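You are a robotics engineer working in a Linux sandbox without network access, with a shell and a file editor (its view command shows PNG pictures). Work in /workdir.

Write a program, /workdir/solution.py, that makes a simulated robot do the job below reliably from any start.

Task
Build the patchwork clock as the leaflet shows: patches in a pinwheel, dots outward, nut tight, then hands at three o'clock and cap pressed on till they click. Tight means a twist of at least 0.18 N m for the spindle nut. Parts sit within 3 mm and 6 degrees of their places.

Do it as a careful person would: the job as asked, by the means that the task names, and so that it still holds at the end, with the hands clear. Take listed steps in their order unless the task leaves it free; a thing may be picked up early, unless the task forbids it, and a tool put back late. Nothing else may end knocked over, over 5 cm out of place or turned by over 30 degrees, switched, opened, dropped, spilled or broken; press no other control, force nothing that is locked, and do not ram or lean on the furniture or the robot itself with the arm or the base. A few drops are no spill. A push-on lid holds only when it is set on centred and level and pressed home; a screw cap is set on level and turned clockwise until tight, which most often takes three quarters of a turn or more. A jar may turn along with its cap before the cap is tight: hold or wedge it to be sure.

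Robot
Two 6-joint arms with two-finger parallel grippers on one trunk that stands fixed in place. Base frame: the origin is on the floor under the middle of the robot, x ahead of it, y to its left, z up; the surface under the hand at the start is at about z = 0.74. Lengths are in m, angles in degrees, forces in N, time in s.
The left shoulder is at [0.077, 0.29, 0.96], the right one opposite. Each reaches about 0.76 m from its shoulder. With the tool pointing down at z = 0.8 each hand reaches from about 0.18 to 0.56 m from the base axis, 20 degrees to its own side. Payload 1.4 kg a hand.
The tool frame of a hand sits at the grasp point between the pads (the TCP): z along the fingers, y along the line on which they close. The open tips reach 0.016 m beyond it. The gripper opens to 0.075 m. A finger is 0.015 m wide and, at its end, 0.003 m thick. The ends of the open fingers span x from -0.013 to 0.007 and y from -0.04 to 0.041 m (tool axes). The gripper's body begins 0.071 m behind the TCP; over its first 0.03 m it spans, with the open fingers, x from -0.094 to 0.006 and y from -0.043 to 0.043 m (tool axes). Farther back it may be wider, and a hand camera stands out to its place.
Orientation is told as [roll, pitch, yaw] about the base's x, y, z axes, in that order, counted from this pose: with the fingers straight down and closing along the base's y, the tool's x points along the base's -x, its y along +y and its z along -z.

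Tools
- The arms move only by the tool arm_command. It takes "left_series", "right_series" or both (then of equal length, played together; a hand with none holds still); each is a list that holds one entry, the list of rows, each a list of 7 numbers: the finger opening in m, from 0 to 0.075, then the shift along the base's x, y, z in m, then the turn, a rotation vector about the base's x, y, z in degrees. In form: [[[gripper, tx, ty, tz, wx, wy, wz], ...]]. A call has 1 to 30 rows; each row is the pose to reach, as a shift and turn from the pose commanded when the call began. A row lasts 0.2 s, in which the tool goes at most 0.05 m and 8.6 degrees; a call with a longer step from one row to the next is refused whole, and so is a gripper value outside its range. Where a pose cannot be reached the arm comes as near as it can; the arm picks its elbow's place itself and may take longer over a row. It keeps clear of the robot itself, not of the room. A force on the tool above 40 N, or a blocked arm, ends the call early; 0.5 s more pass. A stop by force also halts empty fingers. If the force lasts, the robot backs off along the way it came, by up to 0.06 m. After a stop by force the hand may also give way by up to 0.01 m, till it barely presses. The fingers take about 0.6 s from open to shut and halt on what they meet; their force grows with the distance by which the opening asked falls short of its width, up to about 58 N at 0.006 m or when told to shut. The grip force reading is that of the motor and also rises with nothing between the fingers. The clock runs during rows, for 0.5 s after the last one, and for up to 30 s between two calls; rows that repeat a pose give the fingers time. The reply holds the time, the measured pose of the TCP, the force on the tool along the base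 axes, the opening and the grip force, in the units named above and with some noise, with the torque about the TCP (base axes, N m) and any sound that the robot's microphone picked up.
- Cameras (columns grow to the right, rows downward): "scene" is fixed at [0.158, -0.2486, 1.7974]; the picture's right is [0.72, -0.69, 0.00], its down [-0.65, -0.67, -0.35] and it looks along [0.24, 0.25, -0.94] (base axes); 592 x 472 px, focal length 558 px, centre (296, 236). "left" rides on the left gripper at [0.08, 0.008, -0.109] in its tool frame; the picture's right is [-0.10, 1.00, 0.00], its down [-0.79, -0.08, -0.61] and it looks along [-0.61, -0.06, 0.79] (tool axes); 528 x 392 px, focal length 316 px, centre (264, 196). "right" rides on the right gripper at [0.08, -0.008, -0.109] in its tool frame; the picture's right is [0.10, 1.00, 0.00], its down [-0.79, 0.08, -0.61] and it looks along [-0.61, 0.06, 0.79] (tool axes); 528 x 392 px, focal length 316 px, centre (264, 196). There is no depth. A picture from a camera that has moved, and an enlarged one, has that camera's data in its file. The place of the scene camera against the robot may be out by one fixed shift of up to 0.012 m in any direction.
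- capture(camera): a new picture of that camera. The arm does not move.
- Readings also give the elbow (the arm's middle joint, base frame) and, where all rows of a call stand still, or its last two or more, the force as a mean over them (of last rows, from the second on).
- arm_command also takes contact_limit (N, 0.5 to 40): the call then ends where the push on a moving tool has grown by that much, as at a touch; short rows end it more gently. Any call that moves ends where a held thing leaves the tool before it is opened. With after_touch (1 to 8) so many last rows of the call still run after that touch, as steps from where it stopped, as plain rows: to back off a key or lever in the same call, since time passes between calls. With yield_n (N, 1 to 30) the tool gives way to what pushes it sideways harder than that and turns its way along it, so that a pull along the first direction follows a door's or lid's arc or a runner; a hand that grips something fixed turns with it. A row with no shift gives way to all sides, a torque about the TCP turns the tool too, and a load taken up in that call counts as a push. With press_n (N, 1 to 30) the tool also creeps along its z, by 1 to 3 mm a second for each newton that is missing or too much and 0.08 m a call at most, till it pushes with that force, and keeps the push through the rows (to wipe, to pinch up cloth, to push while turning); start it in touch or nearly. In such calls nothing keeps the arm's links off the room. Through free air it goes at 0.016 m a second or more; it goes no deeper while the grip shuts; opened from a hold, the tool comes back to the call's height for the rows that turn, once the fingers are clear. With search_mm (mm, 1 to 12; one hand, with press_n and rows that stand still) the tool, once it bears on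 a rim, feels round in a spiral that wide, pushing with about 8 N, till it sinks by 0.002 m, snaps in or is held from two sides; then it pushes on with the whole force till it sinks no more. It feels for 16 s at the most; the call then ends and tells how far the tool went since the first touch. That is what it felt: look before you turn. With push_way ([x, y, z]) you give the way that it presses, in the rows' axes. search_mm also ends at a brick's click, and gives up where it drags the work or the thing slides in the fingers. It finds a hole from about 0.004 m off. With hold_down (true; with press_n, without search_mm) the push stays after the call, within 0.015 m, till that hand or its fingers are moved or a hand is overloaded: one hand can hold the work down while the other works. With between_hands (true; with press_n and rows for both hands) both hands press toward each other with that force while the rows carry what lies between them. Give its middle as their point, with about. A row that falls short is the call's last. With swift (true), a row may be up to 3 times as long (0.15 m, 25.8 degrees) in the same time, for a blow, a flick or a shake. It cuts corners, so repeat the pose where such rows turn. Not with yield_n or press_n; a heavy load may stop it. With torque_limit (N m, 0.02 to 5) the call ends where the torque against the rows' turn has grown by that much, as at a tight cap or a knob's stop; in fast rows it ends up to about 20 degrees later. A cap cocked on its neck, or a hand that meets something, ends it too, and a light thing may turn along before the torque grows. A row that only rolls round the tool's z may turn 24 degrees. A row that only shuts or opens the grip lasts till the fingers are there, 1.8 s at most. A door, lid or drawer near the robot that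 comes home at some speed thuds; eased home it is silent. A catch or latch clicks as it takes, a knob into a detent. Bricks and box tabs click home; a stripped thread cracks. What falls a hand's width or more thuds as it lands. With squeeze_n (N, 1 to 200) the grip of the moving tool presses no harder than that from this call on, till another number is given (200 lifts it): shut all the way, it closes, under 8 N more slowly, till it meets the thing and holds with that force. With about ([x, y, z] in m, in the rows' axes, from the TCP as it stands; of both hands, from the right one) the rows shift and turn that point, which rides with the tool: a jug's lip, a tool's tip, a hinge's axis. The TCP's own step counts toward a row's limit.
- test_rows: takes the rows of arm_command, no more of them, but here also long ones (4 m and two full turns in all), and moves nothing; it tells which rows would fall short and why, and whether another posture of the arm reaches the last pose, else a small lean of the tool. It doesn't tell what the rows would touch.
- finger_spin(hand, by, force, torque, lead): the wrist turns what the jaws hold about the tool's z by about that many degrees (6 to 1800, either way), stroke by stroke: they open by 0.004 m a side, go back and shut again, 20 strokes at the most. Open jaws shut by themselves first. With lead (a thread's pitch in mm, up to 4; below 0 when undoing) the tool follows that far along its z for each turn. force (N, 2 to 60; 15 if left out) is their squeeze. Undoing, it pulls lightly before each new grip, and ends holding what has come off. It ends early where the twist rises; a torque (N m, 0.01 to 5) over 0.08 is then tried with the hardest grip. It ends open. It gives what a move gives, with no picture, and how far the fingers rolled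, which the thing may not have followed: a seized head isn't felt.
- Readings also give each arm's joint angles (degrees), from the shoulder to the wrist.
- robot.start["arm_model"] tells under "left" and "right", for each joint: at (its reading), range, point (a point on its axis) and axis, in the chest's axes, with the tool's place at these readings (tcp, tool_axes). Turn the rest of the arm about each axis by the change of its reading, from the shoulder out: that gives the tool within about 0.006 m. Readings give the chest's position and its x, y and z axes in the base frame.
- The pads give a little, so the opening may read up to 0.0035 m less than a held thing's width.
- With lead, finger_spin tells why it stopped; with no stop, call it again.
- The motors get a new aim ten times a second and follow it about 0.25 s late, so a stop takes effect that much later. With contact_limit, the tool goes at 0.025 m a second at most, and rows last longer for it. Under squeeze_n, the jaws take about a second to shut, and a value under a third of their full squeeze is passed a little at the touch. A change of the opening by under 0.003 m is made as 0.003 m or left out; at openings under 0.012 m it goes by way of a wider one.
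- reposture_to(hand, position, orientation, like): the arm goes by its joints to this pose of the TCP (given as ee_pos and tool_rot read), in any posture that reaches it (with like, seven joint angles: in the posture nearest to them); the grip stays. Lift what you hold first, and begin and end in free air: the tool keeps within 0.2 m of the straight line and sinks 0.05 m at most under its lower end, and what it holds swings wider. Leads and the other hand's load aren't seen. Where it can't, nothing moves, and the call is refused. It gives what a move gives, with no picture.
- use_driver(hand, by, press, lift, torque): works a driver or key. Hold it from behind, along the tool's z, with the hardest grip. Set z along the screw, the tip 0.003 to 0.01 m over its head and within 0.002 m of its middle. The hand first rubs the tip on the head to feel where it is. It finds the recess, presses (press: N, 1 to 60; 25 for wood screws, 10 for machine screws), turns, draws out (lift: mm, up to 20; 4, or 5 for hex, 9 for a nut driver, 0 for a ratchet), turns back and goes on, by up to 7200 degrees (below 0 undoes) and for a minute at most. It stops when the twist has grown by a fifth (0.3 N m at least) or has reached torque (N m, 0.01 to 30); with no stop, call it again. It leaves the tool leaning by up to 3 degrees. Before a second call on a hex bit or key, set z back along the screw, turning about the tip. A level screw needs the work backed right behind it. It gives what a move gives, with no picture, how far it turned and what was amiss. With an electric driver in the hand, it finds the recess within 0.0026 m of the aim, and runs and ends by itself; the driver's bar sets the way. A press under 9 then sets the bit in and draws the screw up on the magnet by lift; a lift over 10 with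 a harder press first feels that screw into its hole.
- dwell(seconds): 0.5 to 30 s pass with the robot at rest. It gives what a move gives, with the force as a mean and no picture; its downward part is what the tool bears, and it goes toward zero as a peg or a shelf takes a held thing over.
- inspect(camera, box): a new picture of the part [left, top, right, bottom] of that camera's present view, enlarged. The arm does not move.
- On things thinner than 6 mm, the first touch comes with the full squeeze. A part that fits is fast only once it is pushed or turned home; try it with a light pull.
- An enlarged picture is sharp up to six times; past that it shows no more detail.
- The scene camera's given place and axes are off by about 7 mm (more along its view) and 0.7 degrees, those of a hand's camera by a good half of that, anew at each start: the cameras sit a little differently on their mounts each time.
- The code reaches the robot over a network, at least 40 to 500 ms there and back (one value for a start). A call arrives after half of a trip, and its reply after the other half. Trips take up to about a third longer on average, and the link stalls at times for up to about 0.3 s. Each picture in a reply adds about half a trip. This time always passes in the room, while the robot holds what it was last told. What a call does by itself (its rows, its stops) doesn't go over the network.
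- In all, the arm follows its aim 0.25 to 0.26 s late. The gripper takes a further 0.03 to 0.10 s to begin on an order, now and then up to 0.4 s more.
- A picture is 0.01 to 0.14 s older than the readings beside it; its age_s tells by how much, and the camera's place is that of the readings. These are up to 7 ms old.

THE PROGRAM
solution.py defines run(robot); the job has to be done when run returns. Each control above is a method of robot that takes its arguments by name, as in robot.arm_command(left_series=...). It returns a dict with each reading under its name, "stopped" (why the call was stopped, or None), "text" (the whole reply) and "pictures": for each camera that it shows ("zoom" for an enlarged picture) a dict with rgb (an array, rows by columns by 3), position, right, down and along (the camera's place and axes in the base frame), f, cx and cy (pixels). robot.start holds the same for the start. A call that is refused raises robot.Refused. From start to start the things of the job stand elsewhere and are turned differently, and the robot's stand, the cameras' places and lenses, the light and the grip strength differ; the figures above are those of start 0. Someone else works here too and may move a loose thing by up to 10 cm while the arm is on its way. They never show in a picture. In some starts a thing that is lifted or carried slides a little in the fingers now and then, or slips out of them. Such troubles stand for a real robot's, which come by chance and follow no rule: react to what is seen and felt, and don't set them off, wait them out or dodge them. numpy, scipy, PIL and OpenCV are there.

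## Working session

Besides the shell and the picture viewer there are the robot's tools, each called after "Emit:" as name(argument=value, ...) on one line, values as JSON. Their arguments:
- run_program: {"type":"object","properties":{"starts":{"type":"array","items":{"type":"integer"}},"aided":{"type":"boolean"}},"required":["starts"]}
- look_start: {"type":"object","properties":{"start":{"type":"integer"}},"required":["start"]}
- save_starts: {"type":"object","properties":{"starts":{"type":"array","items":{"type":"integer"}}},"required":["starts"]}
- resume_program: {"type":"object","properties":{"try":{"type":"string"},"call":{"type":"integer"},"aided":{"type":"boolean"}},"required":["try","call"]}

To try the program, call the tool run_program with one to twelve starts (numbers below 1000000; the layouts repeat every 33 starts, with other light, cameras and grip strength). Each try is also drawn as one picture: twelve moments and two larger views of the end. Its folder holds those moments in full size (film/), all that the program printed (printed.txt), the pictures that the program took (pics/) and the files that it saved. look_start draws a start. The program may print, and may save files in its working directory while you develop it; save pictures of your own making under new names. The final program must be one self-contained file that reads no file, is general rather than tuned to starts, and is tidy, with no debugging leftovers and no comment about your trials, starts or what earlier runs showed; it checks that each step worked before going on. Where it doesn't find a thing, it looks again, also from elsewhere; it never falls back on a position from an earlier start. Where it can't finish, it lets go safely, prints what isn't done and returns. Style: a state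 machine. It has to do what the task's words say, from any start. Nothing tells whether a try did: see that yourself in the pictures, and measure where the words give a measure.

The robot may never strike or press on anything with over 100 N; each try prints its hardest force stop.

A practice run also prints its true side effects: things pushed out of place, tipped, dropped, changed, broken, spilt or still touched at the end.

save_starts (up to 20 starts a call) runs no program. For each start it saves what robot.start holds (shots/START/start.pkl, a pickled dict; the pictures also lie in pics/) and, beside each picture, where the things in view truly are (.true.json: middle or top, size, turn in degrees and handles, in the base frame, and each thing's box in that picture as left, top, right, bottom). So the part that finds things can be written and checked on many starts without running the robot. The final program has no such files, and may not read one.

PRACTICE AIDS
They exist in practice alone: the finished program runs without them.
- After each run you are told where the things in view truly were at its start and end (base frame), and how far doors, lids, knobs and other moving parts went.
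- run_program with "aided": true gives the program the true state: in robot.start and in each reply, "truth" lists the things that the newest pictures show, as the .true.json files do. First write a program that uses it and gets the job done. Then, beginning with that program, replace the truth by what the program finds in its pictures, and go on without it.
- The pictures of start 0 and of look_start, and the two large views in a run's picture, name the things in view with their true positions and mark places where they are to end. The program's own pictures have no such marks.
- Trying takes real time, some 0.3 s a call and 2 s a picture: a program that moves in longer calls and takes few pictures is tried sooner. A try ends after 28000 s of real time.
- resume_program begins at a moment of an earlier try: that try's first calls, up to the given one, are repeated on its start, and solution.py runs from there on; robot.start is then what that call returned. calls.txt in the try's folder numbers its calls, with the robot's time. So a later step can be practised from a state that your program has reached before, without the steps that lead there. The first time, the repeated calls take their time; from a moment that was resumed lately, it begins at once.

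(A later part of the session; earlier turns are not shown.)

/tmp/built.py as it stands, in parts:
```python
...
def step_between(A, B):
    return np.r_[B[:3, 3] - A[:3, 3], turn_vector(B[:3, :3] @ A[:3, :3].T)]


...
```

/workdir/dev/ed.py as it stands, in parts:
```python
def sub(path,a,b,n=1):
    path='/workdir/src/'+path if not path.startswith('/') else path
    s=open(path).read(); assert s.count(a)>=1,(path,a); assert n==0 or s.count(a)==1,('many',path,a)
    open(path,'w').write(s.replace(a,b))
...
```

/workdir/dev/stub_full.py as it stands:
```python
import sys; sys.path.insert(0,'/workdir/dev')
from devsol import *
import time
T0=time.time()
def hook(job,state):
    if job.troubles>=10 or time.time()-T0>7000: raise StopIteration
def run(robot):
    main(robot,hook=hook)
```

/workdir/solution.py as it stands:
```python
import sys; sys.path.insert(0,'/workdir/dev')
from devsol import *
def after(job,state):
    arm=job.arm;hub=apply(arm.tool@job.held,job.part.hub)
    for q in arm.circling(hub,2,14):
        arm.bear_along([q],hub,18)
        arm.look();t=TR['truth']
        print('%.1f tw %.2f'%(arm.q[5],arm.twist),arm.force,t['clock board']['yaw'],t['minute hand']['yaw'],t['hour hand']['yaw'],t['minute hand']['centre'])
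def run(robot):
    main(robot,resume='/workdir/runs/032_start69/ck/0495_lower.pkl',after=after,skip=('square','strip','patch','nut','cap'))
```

```bash
cd /workdir && cat src/g_job.py
```

```text
from f_plan import *  #DEV


# ---------------------------------------------------------------- the job

ASTRAY, ASKEW, TRUE = range(3)
SQUEEZE = 50
MOST_ATTEMPTS = 12
MOST_TROUBLES = 50
MOST_STROKES = 45
STIFF_TWIST = 0.12
TIGHT_READING = 0.42  # N m; the reading holds up to 0.2 N m of the wrist's own friction
# Views are told by the camera's distance and the tool's swing, roll and pitch.
SEARCH_VIEWS = [(240, 0, 0, 0), (240, 0, 0, -20), (240, 55, 0, 0), (240, -55, 0, 0), (240, 0, 0, 40)]
REVIEW_VIEWS = [(240, 0, 0, -15), (240, 70, 0, -5), (240, -70, 0, -5)]
CALIBRATION_VIEWS = [(330, 0, 0, 0), (280, 55, 8, 10), (290, 80, -12, -5), (270, 5, 0, 25),
                     (280, -55, -8, 10), (290, -80, 12, -5)]


class Job:
    """A state machine: each state is a method that does one step and returns the next state."""

    def __init__(self, robot):
        self.robot, self.bench = robot, Bench()
        self.arms = [Arm(robot, "left"), Arm(robot, "right")]
        self.arm = self.arms[0]     # the arm at work; the other one is parked
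        self.part = None            # the part whose turn it is
        self.choice = None          # what the planner chose for the present step
        self.sighted = None         # the part's pose as the working arm sees it
        self.held = None            # the part's pose in the tool's frame while it is gripped
        self.depth_error = 0.0      # how much farther from the camera it is than it seems
        self.ledge = None           # the height over its seat that it is about to pass
        self.clock = None           # the clock's pose as the working arm saw it last
        self.face_checked = False   # whether all that goes under the nut has been seen in place
        self.misses = self.troubles = self.strokes = 0

    def run(self, state):
        while state:
            checkpoint(self, state)  #DEV
            try:
                state = state()
            except (Trouble, self.robot.Refused) as trouble:
                note("TROUBLE", trouble)  #DEV
                print(f"While in state '{state.__name__}': {trouble}")
                self.troubles += 1
                state = self.recover if self.troubles < MOST_TROUBLES + 5 else self.report

    # Moving about

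    def use(self, arm):
        """Parks the other arm if it was at work."""
        if self.arm is not arm:
            self.travel(self.arm.rest)
        self.arm = arm

    def arm_for(self, place):
        return self.arm if self.arm.side * place[1] > -40 else self.arms[int(place[1] < 0)]

    def rising(self, q):
        """Joint angles from q upward until the gripper and its load clear everything on the table."""
        arm, path = self.arm, [q]
        corners = gripper_corners(arm.width)
        if self.held is not None:
            corners = np.r_[corners, apply(self.held, self.part.shape.corners)]
        for _ in range(20):
            tool = arm.tool_at(path[-1])
            points = apply(tool, corners)
            apart = 0 if self.bench.clock is None else norm((points - self.bench.clock[:3, 3])[:, :2], axis=1)
            lack = (np.interp(apart, (130, 200), (TABLE + 112, TABLE + 65)) - points[:, 2]).max()
            if lack < 2:
                break
            rise = min(lack, 20)
            q = arm.joints_for(shifted(tool, rise * Z))
            if q is None:
                q = path[-1] + np.eye(6)[1] * rise / jacobian(arm.side, path[-1], tool[:3, 3])[2, 1]
            path.append(q)
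        return path

    def rise(self):
        path = self.rising(self.arm.q)[1:]
        if path:
            self.arm.glide(path)

    def travel(self, goal):
        if goal is None:
            raise Trouble("a pose is out of reach")
        up, down = self.rising(self.arm.q), self.rising(goal)
        across = [self.rising(q)[-1] for q in self.arm.spaced(up[-1], down[-1:], 34, 6)]
        self.arm.glide(up[1:] + across + down[-2::-1], 38)
        self.arm.synchronise()

    def steer(self, measure, tolerance, tries=14):
        """Corrects the arm until measure() gives a point and an error within the tolerance."""
        tolerance = np.array(tolerance, float)
        for ease in np.linspace(-0.6, 3.3, tries).clip(1):
            point, error = measure()
            note("  steer", error)  #DEV
            if (np.abs(error) < ease * tolerance).all():
                return
            self.arm.correct(point, error, tolerance)
        raise Trouble(f"the {self.arm.name} arm does not get to where it should")

    def tip_error(self, goal):
        """The point between the fingertips, and its step to where it is at a pose of the tool."""
        tips = pose(p=12 * Z)
        return apply(self.arm.tool, 12 * Z), step_between(self.arm.tool @ tips, goal @ tips)

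    def look_at(self, arm, target, *how):
        q = viewpoint(arm, np.array(target, float), *how)
        if q is not None:
            self.use(arm)
            if self.held is None:
                arm.opening = WIDE_OPEN
            self.travel(q)
        return q is not None

    def let_go(self, opening, way):
        self.arm.open_to(opening)
        self.held = None
        self.arm.line_to(shifted(self.arm.tool, way), 6, free=False)

    # Seeing at close range

    def see_held(self, slack=1.0):
        """Checks that the part is still in the fingers, and notes how it sits there."""
        arm, part = self.arm, self.part
        if arm.width < width_across(part, inv(self.held)) - 7:
            raise Trouble(f"the {part.name} is not in the fingers")
        part.last_seen = arm.tool[:3, 3]
        fit = self.bench.close_look(arm, part, arm.tool @ self.held, slack + 0.5)
        pivot = pose(p=apply(self.held, part.hub))
        for swing in (20, -20, 40, -40, 60, -60, 80, -80):
            if fit.score < 0.45:
                T = arm.tool @ pivot @ pose(ry(swing)) @ inv(pivot) @ self.held
                fit = better(fit, followed(fit.view, part.shape, T, 8, (6, 10)))
        note("  held", fit.score, fit.share_seen, step_between(self.held, arm.mount @ fit.T), "w", arm.width)  #DEV
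        if fit.score < 0.35:
            raise Trouble(f"the {part.name} does not sit in the fingers as it should")
        held = part.turned_like(arm.mount @ fit.T, self.held)
        if part.shape.bladed and not fit.shows_blade:
            note("  blade unseen")  #DEV
            held = held @ pose(rz(yaw_of(inv(held) @ self.held)))
        sight, slip = arm.mount[:3, :3] @ unit(fit.T[:3, 3]), apply(held, part.hub) - apply(self.held, part.hub)
        believable = math.inf if slack > 1 else 0.15 + 2 * norm(np.cross(sight, slip))
        self.held = shifted(held, sight * (np.clip(slip @ sight, -believable, believable) - slip @ sight))

    def see_clock(self):
        """Notes the clock's pose as the working arm's camera sees it now."""
        view = self.arm.look()
        if self.held is not None:
            view.gripper = view.gripper + self.part.shape.hulls(inv(self.arm.mount) @ self.held)
        fit = self.bench.track_clock(view)
        if not fit:
            self.bench.clock_lost = True
            raise Trouble("the clock is not where it was")
        self.clock = fit.in_room

    def see_seated(self, part, seat):
        """Looks at a seat; gives the part's fit there and how well it sits."""
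        fit, into_clock = self.bench.close_look(self.arm, part, self.clock @ seat, 4), inv(self.clock)
        keep("seated " + part.name, view=fit.view, T=fit.T, clock=self.clock, seat=seat)  #DEV
        T = part.turned_like(into_clock @ fit.in_room, seat)
        there = max(fit.score, fit.body_score) > 0.4 and part.sits(T, seat, apply(into_clock, self.arm.camera[:3, 3]))
        # The nut drags the square round a little, so until then the square has to be the truer.
        most_turn = 2.5 if part.kind == "square" and not self.strokes else 5
        true = fit.score > 0.4 and abs(yaw_of(inv(seat) @ T)) < most_turn
        note("RESULT", part.name, there and true, fit.score, fit.share_seen, step_between(seat, T))  #DEV
        return fit, (TRUE if true else ASKEW) if there else ASTRAY

    def locked(self, part):
        """Whether a part cannot be set right any more: it has clicked on, lies under the nut or will turn no more."""
        return part.fastenings > (2 if part.kind == "nut" else 0) or part.kind == "square" and self.strokes > 0

    def see_nut(self):
        """The height of the nut on the spindle."""
        part = self.part
        T = self.clock @ pose(p=Z * np.clip(part.T[2, 3] - self.clock[2, 3], 19, 27))
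        fit = self.bench.close_look(self.arm, part, T, 6)
        if fit.score < 0.35:
            raise Trouble("the nut is not on the spindle")
        seen, eye = apply(inv(self.clock), np.array([fit.in_room[:3, 3], self.arm.camera[:3, 3]]))
        sight = seen - eye
        height = seen[2] - sight[2] * (seen[:2] @ sight[:2]) / (sight[:2] @ sight[:2])
        note("  nut", fit.score, seen, height, tilt_of(inv(self.clock) @ fit.in_room), "clock", self.clock[:3, 3], yaw_of(self.clock))  #DEV
        part.lies_at(self.clock @ pose(p=height * Z))
        return height

    def unconfirmed(self, seats):
        """Looks at the clock from several sides; gives those of some parts that have to be seated anew."""
        grades = {part: ASKEW if part.fastenings > 2 else ASTRAY for part in seats}
        for arm, how in itertools.product(sorted(self.arms, key=lambda arm: arm is not self.arm), REVIEW_VIEWS):
            doubtful = [part for part in seats if grades[part] < TRUE]
            if doubtful and self.look_at(arm, self.bench.clock[:3, 3] + 20 * Z, *how):
                self.see_clock()
                grades.update({part: max(grades[part], self.see_seated(part, seats[part])[1]) for part in doubtful})
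        for part in seats:
            part.askew = grades[part] == ASKEW and self.locked(part)
        return [part for part in seats if grades[part] < TRUE and not part.askew]

    def seek_clock(self, arm):
        places = [] if self.bench.clock is None else [self.bench.clock[:2, 3]]
        places += itertools.product((450, 570, 330), (50, 200, -100))
        for swing, place in itertools.product((0, 40), places):
            if self.look_at(arm, (*place, CLOCK_FLOOR), 350, swing) and self.bench.find_clock(arm.look()):
                return
        raise Trouble("the clock is nowhere to be seen")

    def as_mapped(self, T):
        """A pose that is seen on the clock, freed of the arm's own error."""
        return self.bench.clock @ inv(self.clock) @ T

    def seat_error(self):
        """The step of the held part's foot to its seat, in the clock's frame."""
        foot = pose(p=Z * self.part.foot)
        here = inv(self.clock) @ shifted(self.arm.tool @ self.held, self.depth_error * self.sight())
        return step_between(here @ foot, self.part.turned_like(self.choice.T, here) @ foot)

    def foot(self):
        return apply(self.arm.tool @ self.held, Z * self.part.foot)

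    def sight(self):
        return unit(self.foot() - self.arm.camera[:3, 3])

    # States: getting to know the bench

    def begin(self):
        for arm in self.arms:
            arm.synchronise()
            arm.glide([arm.rest])
        return self.calibrate

    def calibrate(self):
        """Learns each camera's mount from its fingers, and the joints' offsets from views of the clock."""
        bench, sightings = self.bench, []
        for arm in self.arms:
            self.seek_clock(arm)
            nominal, tips = inv(arm.mount), []
            for how in CALIBRATION_VIEWS:
                if self.look_at(arm, bench.clock[:3, 3], *how):
                    view = arm.look()
                    clock = bench.find_clock(view)
                    if clock:
                        bench.note_tab(clock)
                        sightings.append((arm, arm.q, clock.T))
                    view.blockers = []
                    fingers = Fit(view, fingers_shape(arm.width), nominal, 8, (6, 0.2))
                    if fingers.score > 0.6:
                        tips.append(fingers.T[:3, 3])
                        arm.mount = inv(pose(nominal[:3, :3], np.median(tips, axis=0)))
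            note("mount", len(tips), np.median(tips, axis=0) - nominal[:3, 3], np.std(tips, axis=0))  #DEV
        misfit = fit_offsets(self.arms, sightings)
        quarters = bench.tab_votes.argmax()
        arm, q, T = sightings[-1]
        bench.clock = levelled(arm.tool_at(q) @ arm.mount @ T) @ pose(rz(90 * quarters))
        bench.tab_votes = np.roll(bench.tab_votes, -quarters)
        note("calibrated", len(sightings), misfit, bench.tab_votes, bench.clock[:3, 3], yaw_of(bench.clock))  #DEV
        if misfit > 14 + 3 * self.troubles or bench.tab_votes[0] < bench.tab_votes[1:].max() + 1:
            raise Trouble("the views of the clock do not agree")
        return self.survey

    def survey(self):
        """Maps the boards and the parts on either side of the clock."""
        bench = self.bench
        for arm, ahead in itertools.product(reversed(self.arms), (70, -120, -20)):
            if self.look_at(arm, bench.clock[:3, 3] + (ahead, 230 * arm.side, -20), 340):
                bench.note_boards(arm.look())
        bench.map_boards()
        for (arm, board), ahead in itertools.product(zip(self.arms, bench.slabs), (-20, -125, 60)):
            if self.look_at(arm, board.T[:3, 3] + ahead * X, 320):
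                bench.scan(arm)
        dump_world(self)  #DEV
        return self.choose

    # States: taking a part

    def choose(self):
        """Takes up the leaflet's next step."""
        self.part = part = next((part for part in self.bench.parts if part.seat is None), None)
        self.part = part = next((p for p in self.bench.parts if p.seat is None and p.kind not in TR["skip"]), None)  #DEV
        if part is None or part.kind == "nut" and not self.face_checked:
            return self.review
        part.attempts += 1
        note("PART", part.name, part.attempts)  #DEV
        if part.attempts > MOST_ATTEMPTS or self.troubles > MOST_TROUBLES:
            return self.finish
        return self.find if part.T is None else self.verify

    def find(self):
        """Searches the table for the part, beginning where it was last known to be."""
        part, bench = self.part, self.bench
        last = part.last_seen
        if last is None:
            last = bench.slabs[{"patch": 0, "hand": 2}.get(part.kind, 1)].T[:3, 3]
        grid = np.array(list(itertools.product((230, 360, 490, 620), (-450, -280, -100, 100, 280, 450))))
        grid = grid[np.argsort(norm(grid - last[:2], axis=1))]
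        looks = [(last[:2], how) for how in SEARCH_VIEWS]
        looks += [(place, (300, swing)) for swing in (0, 45) for place in grid]
        for place, how in looks:
            if self.look_at(self.arm_for(place), (*place, TABLE + 10), *how):
                bench.scan(self.arm, part)
                if part.T is not None:
                    return self.verify
        print(f"The {part.name} is nowhere to be seen.")
< truncated lines 304-370 >
...apply(self.sighted, part.hub) - lying @ part.hub) @ grasp, rise * share)

        def measure(share):
            fit = self.bench.close_look(arm, part, self.sighted, 2, (2, 1.5))
            if fit.score < 0.5:
                fit = self.bench.close_look(arm, part, self.sighted, 9 if share else 4)
            if fit.score > 0.4 and norm(apply(fit.in_room, part.hub) - hub) < 14:
                self.sighted = part.turned_like(fit.in_room, part.T)
            elif share:
                raise Trouble(f"the {part.name} is not where it was")
            return self.tip_error(goal(share))

        above = (apply(part.T, part.body)[:, 2].max() - apply(part.T @ grasp, 16 * Z)[2] + 7) / rise[2]
        arm.opening = self.choice.opening
        arm.line_to(goal(above))
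        self.steer(lambda: measure(above), (1.5, 1.5, 3, 2, 2, 2))
        arm.line_to(goal(0.08), 6, free=False)
        self.steer(lambda: measure(0), (1, 1, 0.9, 2.5, 2.5, 1.5))
        held = inv(arm.tool) @ self.sighted
        closing = held[:3, :3] @ part.across(grasp[:3, 1])
        centred = turn_onto(closing, Y) @ held[:3, :3]
        self.held = pose(centred, apply(held, part.hub) * (1, 0, 1) - centred @ part.hub)
        self.depth_error, self.misses = 0.0, 0
        part.lose()
        arm.grip(SQUEEZE)
        if threaded:
            self.choice = replace(self.choice, T=part.seats[0])
            self.see_held(4)
            self.see_clock()
            return self.align
        part.fastenings = 0
        arm.line_to(shifted(arm.tool, 0.8 * rise), free=False)
        self.see_held(4)
        part.failed_grasps.pop()
        return self.carry

    def carry(self):
        """Decides from the way the part sits in the fingers whether it can go to its seat."""
        planner, grasp = Planner(self.bench, self.arms, self.part), inv(self.held)
        seating, detour = planner.seating(self.arm, grasp), RELAY_COST * (1 + self.part.relays)
        seating.cost += planner.unfitness(grasp)
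        tell_choice(self, "seating", seating, None)  #DEV
        if seating.cost > (planner.seatable[0][0] if planner.seatable else 0) + detour:
            self.choice = planner.staging(self.arm, grasp)
            tell_choice(self, "staging", self.choice, None)  #DEV
            if min(self.choice.cost, seating.cost) == math.inf:
                self.choice = planner.righting(self.arm, grasp)
                tell_choice(self, "righting", self.choice, None)  #DEV
            if self.choice.cost + detour < seating.cost:
                return self.set_down
        if seating.cost == math.inf:
            raise Trouble(f"there is nowhere to put the {self.part.name}")
        self.choice = seating
        return self.bring

    def set_down(self):
        """Sets the part on the table, to be taken again in a better way."""
        arm, part, place = self.arm, self.part, self.choice.T
        tool = place @ inv(self.held)
        tool[2, 3] += max(0, TABLE + 0.5 - apply(tool, gripper_corners(arm.width))[:, 2].min())
        rise = way_out(tool)
        self.travel(arm.joints_for(shifted(tool, rise)))
        if arm.width < width_across(part, inv(self.held)) - 7:
            raise Trouble(f"the {part.name} is not in the fingers")
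        part.last_seen = tool[:3, 3]
        arm.line_to(shifted(tool, 10 * Z), 8, free=False)
        arm.line_to(shifted(tool, -7 * Z), 3, free=False)
        landed = arm.tool @ self.held
        note("set down", step_between(place, landed), arm.force)  #DEV
        self.let_go(self.choice.opening, rise)
        if tilt_of(place) < 1:
            part.lies_at(pose(rz(yaw_of(landed)), (*landed[:2, 3], place[2, 3])))
        part.relays += 1
        return self.choose

    # States: putting it in its place

    def bring(self):
        """Carries the part to a pose over its seat, clear of the spindle."""
        hover = self.bench.clock @ self.part.above(self.choice.T) @ inv(self.held)
        self.travel(self.arm.joints_for(hover))
        self.see_held(4)
        self.see_clock()
        change = step_between(hover, self.bench.clock @ self.part.above(self.choice.T) @ inv(self.held))
        if norm(change[:3]) > 15 or norm(change[3:]) > 7:
            raise Trouble(f"the clock has moved, or the {self.part.name} has slid in the fingers")
        self.see_held(1.2)
        return self.align

    def align(self):
        """Steers the part by sight to just above the next ledge that it has to pass."""
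        arm, part, seat = self.arm, self.part, self.choice.T
        hover, eased, caught, before = 1.5, 0.0, 0, math.inf
        hunch = rz(137 * self.misses) @ X * 0.5 * math.sqrt(max(self.misses - 2, 0))
        for _ in range(40):
            error = self.seat_error()
            self.ledge, play = part.next_ledge(-error[2])
            gap, drift = -error[2] - self.ledge, arm.sinking(self.foot()) @ self.clock[:3, :3] * (1, 1, 0)

            def way_to(gap):
                lead = drift * min(gap + play - 0.3, hover + 1.5)
                return error[:3] + (part.above(seat, self.ledge + gap) - seat)[:3, 3] - lead + hunch

            aside, far = norm(way_to(gap)), max(gap - hover - 1.5, 0)
            note("  seat", error, "ledge", self.ledge, "gap", gap, "aside", aside, "F", arm.force)  #DEV
            if norm(error[3:5]) > 9:
                raise Trouble(f"the {part.name} has turned in the fingers")
            if gap < -PASSED:
                return self.lower
            allowed = 0.25 + play / 3 + eased + 0.15 * far
            aligned = aside < allowed and np.abs(error[3:]).max() < 1.1 + allowed
            if aligned and not far or part.kind == "nut" and -error[2] < part.ledges[-1][0] - 0.7:
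                return self.insert
            eased += 0.04 * (not far)
            caught, before = (caught + 1) * (abs(aside - before) < 0.1 * aside), aside
            if caught > 1 and not far:
                hover = min(max(hover, gap) + 0.6, 3.5)
            error[:3] = way_to(max(0.3 * gap if aligned else gap + 1.2 * (caught > 0 and far > 0), hover))
            slack, tilt = 0.6 * allowed, 0.7 if gap > 6 else 1.2
            arm.correct(self.foot(), (error.reshape(2, 3) @ self.clock[:3, :3].T).ravel(),
                        np.array([slack, slack, 0.9 + far / 6, tilt, tilt, 0.8]), gap > 0.5 and caught < 2)
            if caught or gap < 0.5:
                self.see_held()
            self.see_clock()
        raise Trouble(f"the {part.name} does not come into line with its seat")

    def insert(self):
        """Lets the part sink past the ledge; if it lands on it, that tells the error of its seen depth."""
        part, gap = self.part, -self.seat_error()[2] - self.ledge
        if self.arm.sink(self.foot(), max(gap, 1), 2) < gap + PASSED + 0.7:
            self.arm.sink(self.foot(), 0, 5 if part.on_spindle else 3)
        self.see_held()
        self.see_clock()
        gap = -self.seat_error()[2] - self.ledge
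        note("  insert", self.seat_error(), "gap", gap, "depth", self.depth_error, "sight", self.sight() @ self.bench.clock[:3, :3])  #DEV
        if part.kind == "nut" and self.ledge + gap < part.ledges[-1][0] + (1 if self.misses else -0.6):
            return self.screw
        if gap > -PASSED:
            self.misses += 1
            self.depth_error -= 0.7 * np.clip(gap, -2, 2) / self.sight()[2] * part.on_spindle
            if self.misses > 9:
                raise Trouble(f"the {part.name} does not go in")
        return self.align

    def lower(self):
        """Slides the part down its pocket or its step of the spindle, turning it true."""
        part, before, clock = self.part, math.inf, self.clock
        low_enough = 3.5 if part.kind in FASTENED else 0.8
        for _ in range(8):
            error = self.seat_error()
            note("  lower", error)  #DEV
            height, turn_needed = -error[2], error[5]
            stuck = self.arm.clicked and part.shape.bladed or part.fastenings or norm(step_between(clock, self.clock)) > 7
            if stuck or (height < low_enough or height > before - 0.4) and abs(turn_needed) < 1.2:
                break
            self.arm.correct(self.foot(), np.r_[-self.clock[:3, 2] * max(height - 4, 0), 0, 0, turn_needed],
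                             np.array([0.3, 0.3, 0.5, 1, 1, 0.8]), False)
            self.arm.sink(self.foot(), 1, 4)
            self.see_held()
            self.see_clock()
            before = height
        return {"nut": self.screw, "hand": self.click, "cap": self.click}.get(part.kind, self.release)

    def screw(self):
        """Turns the nut by one stroke of the wrist, or until it grows stiff."""
        arm, hub = self.arm, apply(self.arm.tool @ self.held, self.part.hub)
        self.strokes += 1
        try:
            arm.bear_along(arm.circling(hub, 6, 40) or [arm.q], hub, 4, torque_limit=STIFF_TWIST)
        except Stopped:
            note("stroke stopped", self.strokes, arm.q, arm.torque)  #DEV
            return self.tighten
        note("stroke", self.strokes, arm.q, "lag", arm.aim - arm.q, arm.force, arm.torque, "w", arm.width, "dp", apply(arm.tool @ self.held, self.part.hub) - hub)  #DEV
        return self.regrip

    def regrip(self):
        """Lets go of the nut, turns the wrist back and takes hold again by sight."""
        part = self.part
        if self.held is not None:
            part.lies_at(self.arm.tool @ self.held)
            self.let_go(50, 10 * Z)
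        if self.strokes > MOST_STROKES:
            return self.finish
        self.choice = min((longest_stroke(arm, part, part.T[:3, 3]) for arm in self.arms),
                          key=lambda choice: choice.cost + 4 * (choice.arm is not self.arm))
        arm, grasp = self.choice.arm, self.choice.T
        if arm is None:
            raise Trouble("the nut is out of reach")
        self.use(arm)
        arm.opening = self.choice.opening
        self.travel(arm.joints_for(shifted(grasp, part.T[:3, 3] + STROKE_HOVER * Z)))
        self.see_clock()
        height = self.see_nut()

        def measure():
            self.see_clock()
            return self.tip_error(goal())

        def goal():
            return self.clock @ pose(rz(-yaw_of(self.clock)), height * Z) @ grasp

        arm.line_to(goal(), 6, free=False)
        self.steer(measure, (1.2, 1.2, 0.9, 2.5, 2.5, 6))
        self.held, self.choice.T = inv(arm.tool) @ self.clock @ pose(p=height * Z), part.seats[0]
        self.held[1, 3] = self.depth_error = 0.0
        part.lose()
        arm.grip(SQUEEZE)
        return self.screw

    def tighten(self):
        """Turns the nut on in small steps, bearing down so that the clock stays put, until the twist is enough."""
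        arm, hub = self.arm, apply(self.arm.tool @ self.held, self.part.hub)
        twists = []
        for q in arm.circling(hub, 2, 30):
            arm.bear_along([q], hub, 11)
            twists.append(arm.twist)
            note("  tighten", arm.q[5], arm.twist, "lag", arm.aim - arm.q, arm.force, "w", arm.width)  #DEV
            if arm.twist > TIGHT_READING + 0.08 or np.greater(twists, TIGHT_READING).sum() > 2:
                self.part.fastenings += 1
                return self.release
            if len(twists) > 9 and max(twists[-4:]) < 2 * STIFF_TWIST:
                return self.screw
        return self.regrip

    def click(self):
        """Presses harder and harder until the part is heard to snap on."""
        for force in (10, 18, 25, 31):
            if not self.arm.clicked:
                self.arm.sink(self.foot(), 1, force)
                note("  click", force, self.arm.clicked, self.seat_error())  #DEV
        return self.release

    def release(self):
        """Lets go, and checks from above that the part sits in its place."""
        arm, part = self.arm, self.part
        part.fastenings += arm.clicked and part.kind in ("hand", "cap")
        left_at = inv(self.clock) @ arm.tool @ self.held
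        self.let_go(self.choice.opening, 20 * Z)
        self.rise()
        arm.open_to(WIDE_OPEN)
        self.see_clock()
        fit, grade = self.see_seated(part, self.choice.T)
        if grade == TRUE and (part.fastenings or part.kind not in FASTENED):
            part.seat = self.choice.T
            return self.choose
        fit = max(fit, self.bench.close_look(arm, part, self.clock @ left_at, 4), key=by_score)
        if max(fit.score, fit.body_score) > 0.45 or part.fastenings:
            part.lies_at(self.as_mapped(fit.in_room), 1.0 if part.fastenings else fit.score + 0.25)
        return self.choose

    # States: troubles and the end

    def recover(self):
        """Brings the arm clear after a step has failed, and picks up the work again."""
        arm, part, bench = self.arm, self.part, self.bench
        if not bench.slabs:
            return self.calibrate if self.troubles < 8 else self.finish
        if self.held is not None and arm.width < 1:
            self.held = None
            arm.open_to(self.choice.opening)
        if self.held is not None and bench.threaded(part, arm.tool @ self.held):
            return self.release
        self.rise()
        if bench.clock_lost:
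            self.seek_clock(arm)
        if self.held is None:
            if part is not None and part.seat is None:
                part.lose()
            return self.choose
        part.attempts += 1
        try:
            self.see_held(8)
            if part.attempts % 4 and self.troubles < MOST_TROUBLES:
                return self.carry
        except Trouble:
            self.held = pose(self.held[:3, :3], 12 * Z - self.held[:3, :3] @ part.hub)
        self.choice = Planner(bench, self.arms, part).righting(arm, inv(self.held))
        return self.set_down if self.choice.arm else self.finish

    def review(self):
        """Checks every seated part once more, before the nut and at the end; loose ones are seated anew."""
        bench = self.bench
        astray = self.unconfirmed({part: part.seat for part in bench.parts if part.seat is not None})
        for part in astray:
            part.lies_at(bench.clock @ part.seat)
        self.face_checked = not astray
        return self.choose if self.part else self.finish

    def finish(self):
        """Parks the arm, after laying on the table anything that it still holds."""
        arm = self.arm
        self.travel(arm.rest)
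        if self.held is not None:
            points = np.r_[gripper_corners(arm.width), apply(self.held, self.part.shape.corners)]
            height = apply(arm.tool, points)[:, 2].min() - TABLE
            arm.line_to(shifted(arm.tool, -height * Z), 8, free=False)
            self.let_go(WIDE_OPEN, height * Z)
        return self.report

    def report(self):
        undone = [part.name for part in self.bench.parts if part.seat is None or part.askew]
        print("Not done: " + ", ".join(undone) + "." if undone else "The clock is built.")


def run(robot):
    job = Job(robot)
    job.run(job.begin)
```

```bash
cd /workdir && sed -n 300,374p src/g_job.py
```

```text
                bench.scan(self.arm, part)
                if part.T is not None:
                    return self.verify
        print(f"The {part.name} is nowhere to be seen.")
        return self.finish

    def verify(self):
        """Looks from other sides at a part whose sighting is doubtful."""
        part = self.part
        for how in SEARCH_VIEWS:
            place = apply(part.T, part.shape.middle)
            if part.belief < FAIR and self.look_at(self.arm_for(place), place, *how):
                self.bench.identify(self.arm, place, [part], True)
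        part.belief = max(part.belief, FAIR)
        return self.plan

    def plan(self):
        part, bench = self.part, self.bench
        seat = bench.seat_near(part)
        if seat is not None and not self.unconfirmed({part: seat}):
            part.T, part.seat = None, seat
            return self.choose
        if part.kind == "nut" and bench.threaded(part, part.T) and part.T[2, 3] < bench.clock[2, 3] + 36:
            return self.regrip
        self.choice = Planner(bench, self.arms, part).first_grasp()
        tell_choice(self, "plan", self.choice, part.T)  #DEV
        if self.choice.arm is None:
            bench.doubt(part)
            raise Trouble(f"there is no way to take the {part.name}")
        return self.approach

    def approach(self):
        """Hovers over the part and checks that it, and what lies round it, are where they were."""
        part, bench, choice = self.part, self.bench, self.choice
        arm, planned, tool = choice.arm, part.T, part.T @ choice.T
        self.use(arm)
        arm.opening = choice.opening if bench.over_clock(planned[:3, 3], 30) else WIDE_OPEN
        part.failed_grasps.append((arm.name, choice.T))
        self.travel(arm.joints_for(shifted(tool, way_out(tool))))
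        fit = bench.close_look(arm, part, planned, 14, (6, 6))
        fit = right_way_up(fit) if part.shape.bladed else fit
        if fit.score < 0.45 or fit.body_score < 0.3:
            bench.doubt(part)
            bench.scan(arm, part)
            self.rise()
            return self.choose
        self.sighted, threaded = part.turned_like(fit.in_room, planned), bench.threaded(part, planned)
        if bench.over_clock(planned[:3, 3]):
            self.see_clock()
            part.lies_at(bench.rested(part, self.as_mapped(self.sighted)))
        else:
            bench.recheck_round(arm, part, self.sighted)
        change = step_between(planned, part.T)
        crowding, _ = Planner(bench, self.arms, part).room(part.T @ choice.T, width_across(part, choice.T),
                                                           way_out(tool))
        note("approach", fit.score, change, step_between(part.T, self.sighted), crowding)  #DEV
        moved_off = norm(change[:3]) > 10 or norm(change[3:]) > 12 or threaded != bench.threaded(part, part.T)
        if moved_off or crowding > choice.cost + 2:
            self.rise()
            return self.choose
        return self.pick

    def pick(self):
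        """Lowers the open fingers round the part by sight, grips it and lifts it."""
        arm, part, grasp = self.arm, self.part, self.choice.T
        rise, R, threaded = way_out(part.T @ grasp), part.T[:3, :3], self.bench.threaded(part, part.T)
        hub = apply(self.sighted, part.hub)

        def goal(share):
            lying = rz(yaw_of(self.sighted @ inv(part.T))) @ R
            return shifted(pose(lying, apply(self.sighted, part.hub) - lying @ part.hub) @ grasp, rise * share)

        def measure(share):
            fit = self.bench.close_look(arm, part, self.sighted, 2, (2, 1.5))
            if fit.score < 0.5:
```

```bash
cd /workdir && cat src/e_world.py
```

```text
from d_arm import *  #DEV


# ---------------------------------------------------------------- the parts and the bench

FASTENED = ("nut", "hand", "cap")
PASSED = 1.6  # how far below a ledge a part must be seen to count as past it
POCKET_LEDGES = {"strip": [(6.0, 0.4)], "patch": [(8.4, 1.2), (6.0, 0.4)]}
FAIR, SURE = 0.72, 0.8  # the scores from which a sighting is acted on, and is not doubted
TUMBLED = 52.0  # the tilt from which a part has to be set upright first
PLAY = {"patch": np.array([0.5, 0.5, 0.15, 0.3, 0.3, 1.2]), "nut": np.array([0.2, 0.2, 0.4, 3, 3, 90])}


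class Part:
    """A part, where it is (None while that is unknown) and how it is gripped and seated."""

    def __init__(self, kind, name, shape, seats, tips, hole=0.0, symmetry=360):
        self.kind, self.name, self.shape = kind, name, shape
        self.seats = seats          # poses in the clock's frame, any of which will do
        self.tips = tips            # height of the fingertips over its origin
        self.symmetry = symmetry    # the turn after which it looks the same; 0 if it is round
        self.on_spindle = hole > 0
        # The heights over its seat at which it can catch on the way down, each with the play it has there.
        self.ledges = [(top - seats[0][2, 3], hole - radius) for top, radius in SPINDLE_STEPS
                       if 0 < hole - radius < (5 if top == SPINDLE_TOP else 2.5)] or POCKET_LEDGES[kind]
        self.body = shape.pieces[-1].corners
        self.hub = self.body.mean(0)
        self.foot = shape.corners[:, 2].min()
        self.T = self.seat = self.last_seen = None
        self.belief, self.askew, self.failed_grasps = 0.0, False, []
        self.attempts = self.relays = self.fastenings = 0

    def above(self, seat, height=None):
        """A pose on the way down to a seat; without a height, one that is clear of the spindle."""
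        if height is None:
            height = SPINDLE_TOP + 16 - seat[2, 3] - self.foot
        return shifted(seat, height * Z + unit(seat[:3, 3] * (1, 1, 0)) * np.clip(height / 2 - 5, 0, 8))

    def next_ledge(self, height):
        return next((ledge for ledge in self.ledges if ledge[0] < height + PASSED), self.ledges[-1])

    def sits(self, T, seat, eye):
        """Whether a pose that is seen from a point, both in the clock's frame, is that of a seat but for its turn."""
        shift, sight = (T - seat)[:3, 3], unit(T[:3, 3] - eye)
        shift -= sight * np.clip(shift @ sight, -3, 3)
        return (np.abs(shift) < (1.8, 1.8, 1.2)).all() and tilt_of(T) < (13 if self.on_spindle else 3.5)

    def across(self, way):
        """The direction in the part's frame that fingers which close roughly one way come to lie along."""
        if self.kind in FASTENED and abs(way[2]) < 0.8:
            return unit(way * (1, 1, 0))
        return np.sign(way) * (np.abs(way) == np.abs(way).max())

    def lies_at(self, T, belief=1.0):
        self.T, self.seat, self.belief = T, None, belief

    def lose(self):
        if self.T is not None:
            self.last_seen = self.T[:3, 3]
        self.lies_at(None, 0.0)

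    def resting_rotations(self, tumbled):
        if tumbled:
            leans = [rx(90), rx(180)]
            if self.symmetry == 360:
                leans += [rx(-90), rx(135), rx(-135), ry(90), ry(-90), ry(18), ry(-18), rx(18), rx(-18)]
        elif self.kind == "hand":
            leans = [rx(a) for a in (0, 40, -40, 90, -90, 180)] + [ry(20), ry(-25)]
        else:
            leans = [rx(a) for a in ((0, 43, -43) if self.kind == "strip" else (0,))]
        return [rz(yaw) @ lean for lean in leans for yaw in range(0, 360 if tumbled else self.symmetry or 1, 10)]

    def turned_like(self, T, other):
        """Of the poses that look the same as T, the one nearest to another."""
        yaw = yaw_of(inv(T) @ other)
        return T @ pose(rz(yaw - wrap(yaw, self.symmetry) if self.symmetry else yaw))

    def upright(self, T):
        """The square and the nut are alike on both faces; a round part is taken to lean along its x."""
        if self.kind in ("square", "nut") and T[2, 2] < 0:
            T = T @ pose(rx(180), 2 * self.shape.middle)
        return T if self.symmetry else T @ pose(rz(math.atan2(T[2, 1], T[2, 0]) / DEG))


def parts_in_order():
    def seats(x, y, z, yaws):
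        return [pose(rz(yaw), rz(yaw) @ (x, y, z)) for yaw in yaws]

    quarters, all_round = range(0, 360, 90), range(0, 360, 15)
    return [
        Part("square", "centre square", square_shape(), seats(0, 0, 0, np.add(quarters, 1.5)), 10, 5.65, 90),
        *[Part("strip", f"strip {i + 1}", strip_shape(), seats(PITCH, 0, 0, quarters), 1.5) for i in range(4)],
        *[Part("patch", f"{colour} patch", patch_shape(colour), seats(PITCH, PITCH, 0, [-90 * i]), 9.5)
          for i, colour in enumerate(("red", "teal", "yellow", "blue"))],
        Part("nut", "nut", nut_shape(), seats(0, 0, 18, all_round), 2, 5.53, 0),
        Part("hand", "hour hand", hand_shape(8.95, 3.88, 32.3, 6.37, 45.85), seats(0, 0, 29, [-90]), 1.5, 3.84),
        Part("hand", "minute hand", hand_shape(7.95, 2.85, 48, 3.9, 67.8), seats(0, 0, 39, [0]), 1.5, 2.86),
        Part("cap", "cap", cap_shape(), seats(0, 0, 49, all_round), 1.5, 1.85, 0),
    ]


class Slab:
    """A level board or bar on which parts lie."""

    def __init__(self, T, half):
        self.T, self.half = T, np.array(half, float)
        across = [np.linspace(-half, half, int(half / 2) + 1) for half in self.half]
        self.skin = apply(T, at_height(np.array(list(itertools.product(*across))), 0))

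    def level(self, points, margin):
        inside = (np.abs(apply(inv(self.T), points)[:, :2]) < self.half + margin).all(1)
        return np.where(inside, self.T[2, 3], TABLE)


class Bench:
    """What is known of the things on the table."""

    CELLS = np.mgrid[150:750:2.0, -550:600:2.0, TABLE + 6:TABLE + 7].T[0].swapaxes(0, 1)
    TAB = at_height(np.array(list(itertools.product((97, 101), (-10, -7, 7, 10)))), -7)

    def __init__(self):
        self.parts, self.clock_shape = parts_in_order(), clock_shape()
        self.clock, self.clock_lost, self.tab_votes = None, True, np.zeros(4)
        self.slabs, self.board_edges = [], np.zeros((2, *self.CELLS.shape[:2]), np.float32)
        self.false_alarms = []

    def bodies(self, but, clock=None):
        """The shapes and poses of the known things but one; the clock may be supposed to be at another pose."""
        clock = self.clock if clock is None else clock
        things = [(part.shape, part.T if part.seat is None else clock @ part.seat) for part in self.parts]
        return [(shape, T) for shape, T in things + [(self.clock_shape, clock)] if T is not None and shape is not but]

    def hulls(self, but, near, clock=None):
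        return [hull for shape, T in self.bodies(but, clock) if norm(T[:3, 3] - near) < 150 for hull in shape.hulls(T)]

    def obstacles(self, but=None):
        return np.vstack([apply(T, shape.skin) for shape, T in self.bodies(but)] + [slab.skin for slab in self.slabs])

    def level(self, points, margin=0.0):
        return np.max([np.full(len(points), TABLE)] + [slab.level(points, margin) for slab in self.slabs], axis=0)

    def over_clock(self, point, margin=0.0):
        return np.abs(apply(inv(self.clock), point)[:2]).max() < 82 + margin

    def near_leaflet(self, points):
        """The leaflet leans back behind the parts board."""
        return (points[:, 0] > self.slabs[1].T[0, 3] + 200 + 0.25 * (points[:, 2] - TABLE)).any()

    def on_leaflet(self, point):
        """Whether a thing that seems to lie at a point is one of the leaflet's pictures."""
        x, y, _ = point - (self.slabs[0].T + self.slabs[1].T)[:3, 3] / 2
        return x > 175 and abs(y) < 250

    def free_seats(self, part):
        taken = [other.seat for other in self.parts if other.seat is not None and other.kind == part.kind == "strip"]
        return [seat for seat in part.seats if all(norm(seat[:3, 3] - T[:3, 3]) > 10 for T in taken)]

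    def seat_near(self, part):
        """The free seat in which a part may be sitting already, if any."""
        T = inv(self.clock) @ part.T
        if part.fastenings or part.kind not in FASTENED:
            return next((seat for seat in self.free_seats(part) if norm((seat - T)[:3, 3]) < 8), None)
        return None

    def threaded(self, part, T):
        """Whether the spindle goes through the part at a pose."""
        x, y, z = apply(inv(self.clock), T[:3, 3])
        return part.on_spindle and math.hypot(x, y) < part.body[:, 0].max() - 1 and z < SPINDLE_TOP - 1

    # The clock

    def clock_fit(self, view, clock, slack):
        """Fits the clock near a pose; the patches and the nut that sit on it count within their play."""
        T, seated = inv(view.camera) @ clock, [part for part in self.parts if part.seat is not None]
        things = [(self.clock_shape, np.eye(4), np.zeros(6))]
        things += [(part.shape, part.seat, PLAY[part.kind]) for part in seated if part.kind in PLAY]
        views = [view.behind(self.hulls(shape, clock[:3, 3], clock)) for shape, _, _ in things]
        for reach in (slack, 2)[:len(things)]:
            fits = [Fit(seen, shape, T @ seat, reach, (reach, 2)) for seen, (shape, seat, _) in zip(views, things)]
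            shown = [(fit, play) for fit, (_, _, play) in zip(fits, things) if fit.share_seen > 0.05]
            T = fused(T, [(fit, play) for fit, play in shown if fit.score > 0.5])
        show("clock", *fits)  #DEV
        fits[0].T, fits[0].score = T, np.median([fit.score for fit, _ in shown] or 0)
        return fits[0]

    def adopt_clock(self, fits):
        fit = max((fit for fit in fits if fit.score > 0.55), key=by_score, default=None)
        if fit:
            self.clock, self.clock_lost = levelled(fit.in_room), False
        return fit

    def track_clock(self, view):
        """Looks for the clock where it is thought to be, then anywhere, then on rings round that place."""
        def on_ring(radius, count, slack=5):
            return self.adopt_clock([self.clock_fit(view, shifted(self.clock, shift), slack)
                                     for shift in at_height(circle(radius, count), 0)])

        return on_ring(0, 1, 3) or self.find_clock(view) or on_ring(8, 6) or on_ring(17, 12) or on_ring(26, 18)

    def find_clock(self, view):
        """Looks for the clock anywhere in a view; it is taken to have turned as little as can be."""
        yaw = 0 if self.clock is None else yaw_of(self.clock)
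        return self.adopt_clock(self.clock_fit(view, T @ pose(rz(90 * round(wrap(yaw - yaw_of(T)) / 90))), 4)
                                for T in clock_guesses(view))

    def note_tab(self, fit):
        for quarter in range(4):
            points = apply(fit.in_room @ pose(rz(90 * quarter)), self.TAB)
            self.tab_votes[quarter] += (fit.view.shows(points) * (fit.view.colour_at("red", points) - 0.4)).mean()

    # The boards

    def note_boards(self, view):
        cells = self.CELLS.reshape(-1, 3)
        image = sample(view.image, view.project(apply(inv(view.camera), self.CELLS))) + 10
        rays = unit(apply(inv(view.camera), cells))
        clock = self.clock_shape.pieces[-1].moved(inv(view.camera) @ self.clock)
        seen = (view.shows(cells) & np.isinf(clock.entry(rays, 3))).reshape(image.shape[:2])
        seen = cv2.erode(seen.astype(np.uint8), np.ones((5, 5), np.uint8))
        self.board_edges += edge_field(np.log(image[..., 0]) - 0.7 * np.log(image[..., 2]), seen, 0.02), seen

    def map_boards(self):
        """The patch board lies left of the clock; the parts board, with a bar along its near side, right of it."""
        field = cv2.GaussianBlur(self.board_edges[0] / (self.board_edges[1] + 0.5), (0, 0), 0.8)
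        middles, self.slabs = self.CELLS[80:-80, 80:-80], []
        for half, side in ((100, 1), (115, -1)):
            found = []
            for yaw in range(-20, 21):
                outline = rectangle(half, half) @ rz(yaw)[:2, :2].T / 2 + 80
                drawn = cv2.fillConvexPoly(np.zeros((161, 161), np.float32),
                                           np.rint(outline[:, ::-1] * 8).astype(np.int32), 1, shift=3)
                match = cv2.matchTemplate(field, drawn, cv2.TM_CCORR)
                match *= (middles[..., 1] - self.clock[1, 3]) * side > 80
                found.append((match.max(), yaw, tuple(middles.reshape(-1, 3)[match.argmax()])))
            _, yaw, middle = max(found)
            self.slabs.append(Slab(pose(rz(yaw), middle), (half, half)))
            note("board", max(found)[0], yaw, np.array(middle))  #DEV
        self.slabs.append(Slab(self.slabs[1].T @ pose(p=(-95, 0, 7)), (11, 101)))

    # The loose parts

    def scan(self, arm, wanted=None):
        """Checks the things that an arm's camera shows, and looks there for the missing ones."""
        view = arm.look()
        eye = view.camera[:3, 3]
        if view.shows(apply(self.clock, RIM_DOTS)).sum() >= 4 and angle(eye - self.clock[:3, 3], Z) < 62:
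            self.track_clock(view)
        for part in self.parts:
            if part.T is not None and view.shows(apply(part.T, part.shape.corners)).all():
                behind = view.behind(self.hulls(part.shape, part.T[:3, 3]))
                fit = followed(behind, part.shape, part.T, 12)
                if fit.score < 0.4 and fit.share_seen > 0.8 and angle(eye - part.T[:3, 3], Z) < 65:
                    note("lost", part.name, fit.score)  #DEV
                    part.lose()
        for colour in dict.fromkeys(part.shape.colour for part in self.sought()):
            tumbled = wanted is not None and wanted.shape.colour == colour
            area = np.prod(np.ptp(self.sought(colour)[0].shape.corners, axis=0)[:2])
            places = [place for place in spots(view, colour, TABLE + 14, 0.07 * area, 2.5 * area)
                      if on_bench(place) and not self.on_leaflet(place) and not self.explained(view, place, colour)]
            for place in places[:6]:
                raised = eye + (place - eye) * (CLOCK_FLOOR + 22 - eye[2]) / (place[2] - eye[2])
                for spot in [raised] * int(self.over_clock(raised, 10)) + [place]:
                    if self.sought(colour) and not self.explained(view, spot, colour):
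                        self.identify(arm, spot, self.sought(colour), tumbled)
        show("scan", view=view)  #DEV

    def close_look(self, arm, part, T, slack, spread=(4, 4)):
        """Fits a part near a pose in an enlarged picture."""
        view = arm.zoom(apply(T, part.shape.corners), 6 + slack).behind(self.hulls(part.shape, T[:3, 3]))
        fit = followed(view, part.shape, T, slack, spread)
        if fit.score < 0.55 or fit.body_score < 0.3 or slack > 2:
            fit = polished(fit)
        show(part.name, fit)  #DEV
        return fit

    def recheck_round(self, arm, part, sighted):
        """Maps a part and its neighbours anew; the shift that they have in common is the arm's own error."""
        seen = {part: sighted}
        for other in self.parts:
            if other is not part and other.T is not None:
                T = shifted(other.T, (sighted - part.T)[:3, 3])
                corners = apply(T, other.shape.corners)
                if norm(corners - sighted[:3, 3], axis=1).min() < 60 and arm.shows(corners).mean() > 0.7:
                    fit = self.close_look(arm, other, T, 5)
                    if fit.score > 0.55:
                        seen[other] = other.turned_like(fit.in_room, T)
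                    elif fit.score < 0.3 and fit.share_seen > 0.7:
                        note("lost near", other.name, fit.score)  #DEV
                        other.lose()
        drift = np.median([(T - each.T)[:3, 3] for each, T in seen.items()], axis=0)
        for each, T in seen.items():
            each.T = self.rested(each, shifted(T, -drift))

    def sought(self, colour=None):
        """The parts that are missing or in doubt, the most doubtful first."""
        return sorted((part for part in self.parts if part.seat is None and part.belief < SURE
                       and colour in (None, part.shape.colour)), key=lambda part: part.belief)

    def explained(self, view, place, colour):
        """Whether a spot of colour belongs to a thing that is known already."""
        hulls = [Hull(apply(T, shape.corners)) for shape, T in self.bodies(self.clock_shape)
                 if shape.colour == colour or not self.over_clock(T[:3, 3])]
        hulls += self.clock_shape.hulls(self.clock)[:1]
        into_camera = inv(view.camera)
        ray = unit(apply(into_camera, place))[None]
        return np.isfinite(first_hit([hull.moved(into_camera) for hull in hulls], ray, 2))[0]

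    def identify(self, arm, place, candidates, tumbled):
        """Takes a close look at a place and records the candidate that lies there, if any."""
        view = arm.zoom(place[None], 0.75 * max(part.shape.span for part in candidates) + 6)
        found = []
        for part in {part.shape.span: part for part in reversed(candidates)}.values():
            behind = view.behind(self.hulls(part.shape, place))
            for lean in {False, tumbled}:
                starts = guesses(view, part.shape, place, part.resting_rotations(lean))
                fits = [Fit(behind, part.shape, T, 3) for T in starts[:8 if lean or part.kind == "hand" else 3]]
                fit = max(fits, key=lambda fit: fit.score + 2 * self.credit(part, fit))
                if fit.score > 0.3:
                    fit = polished(fit)
                    found.append((self.credit(part, fit) - 0.05 * lean, fit, part))
                    keep(f"identify {part.name} {lean}", view=fit.view, T=fit.T, belief=found[-1][0], index=self.parts.index(part))  #DEV
                    note("identify", part.name, lean, fit.score, fit.body_score, fit.share_seen, found[-1][0], fit.in_room[:3, 3], tilt_of(fit.in_room))  #DEV
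        belief, fit, part = max(found, key=lambda entry: entry[0], default=(0, None, None))
        show("identify " + candidates[0].name, *[fit] if fit else [], view=view)  #DEV
        if belief > 0.5 and belief > part.belief + 0.08:
            part.lies_at(self.rested(part, part.upright(fit.in_room)), belief)

    def credit(self, part, fit):
        """A fit's score, lessened by what speaks against the part lying so."""
        T, place = fit.in_room, fit.in_room[:3, 3]
        height = apply(T, part.shape.corners)[:, 2].min() - TABLE
        highest = 62 + 25 * self.threaded(part, T) if self.over_clock(place, 10) else 22
        edge_on = part.kind in ("nut", "hand") and part.shape.edge_on(fit.T)
        faint = part.kind == "hand" and fit.standout < 0.25
        if fit.share_seen < 0.7 or not -14 < height < highest or edge_on or faint or self.on_leaflet(place):
            return 0.0
        alarms = sum(kind == part.kind and norm((place - other)[:2]) < 25 for kind, other in self.false_alarms)
        propped = tilt_of(T) > TUMBLED and abs(wrap(tilt_of(T), 90)) > 10
        return min(fit.score, fit.body_score + 0.2) - 0.1 * min(alarms, 2) - 0.1 * propped

    def doubt(self, part):
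        """Drops a part from the map, and notes that its place may have been a false alarm."""
        self.false_alarms.append((part.kind, part.T[:3, 3]))
        part.lose()

    def rested(self, part, T):
        """A seen pose, moved up or down until the part rests on what is under it."""
        if tilt_of(T) < (10 if part.kind == "cap" else 4):
            T = pose(turn_onto(T[:3, 2], Z) @ T[:3, :3], T[:3, 3])
        if self.over_clock(T[:3, 3], 10):
            return T
        points = apply(T, part.shape.skin)
        rises = [(self.level(points, margin) - points[:, 2]).max() for margin in (-5, 5)]
        return shifted(T, Z * np.clip(np.clip(0, *rises), -7, 14))
```

```bash
cd /workdir/dev && python3 - <<'E'
from ed import *
sub('g_job','''            stuck = self.arm.clicked and part.shape.bladed or part.fastenings or norm(step_between(clock, self.clock)) > 7
''','''            dragging = norm(step_between(clock, self.clock)) > 7
            stuck = self.arm.clicked and part.shape.bladed or part.fastenings or dragging
''')
E
cd /workdir; cat dev/ed.py; grep -n "dragging" src/g_job.py; cp dev/stub_full.py solution.py; cp -r src src_c8
```

```text
def sub(path,a,b,n=1):
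    path='/workdir/src/'+path if not path.startswith('/') else path
    s=open(path).read(); assert s.count(a)>=1,(path,a); assert n==0 or s.count(a)==1,('many',path,a)
    open(path,'w').write(s.replace(a,b))
def between(path,a,b,new):
    path='/workdir/src/'+path if not path.startswith('/') else path
    s=open(path).read(); i=s.index(a); j=s.index(b,i+1) if b else len(s)
    open(path,'w').write(s[:i]+new+s[j:])Traceback (most recent call last):
  File "<stdin>", line 2, in <module>
  File "/workdir/dev/ed.py", line 3, in sub
    s=open(path).read(); assert s.count(a)>=1,(path,a); assert n==0 or s.count(a)==1,('many',path,a)
      ~~~~^^^^^^
FileNotFoundError: [Errno 2] No such file or directory: '/workdir/src/g_job'
```

```bash
cd /workdir/dev && python3 - <<'E'
from ed import *
sub('g_job.py','''            stuck = self.arm.clicked and part.shape.bladed or part.fastenings or norm(step_between(clock, self.clock)) > 7
''','''            dragging = norm(step_between(clock, self.clock)) > 7
            stuck = self.arm.clicked and part.shape.bladed or part.fastenings or dragging
''')
E
cd /workdir; grep -n "dragging" src/g_job.py; cp dev/stub_full.py solution.py; rm -rf src_c8; cp -r src src_c8; df -h /workdir | tail -1; du -sh runs
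```

```text
522:            dragging = norm(step_between(clock, self.clock)) > 7
523:            stuck = self.arm.clicked and part.shape.bladed or part.fastenings or dragging
/dev/vda        252G   33G   49G  41% /
31G	runs
```

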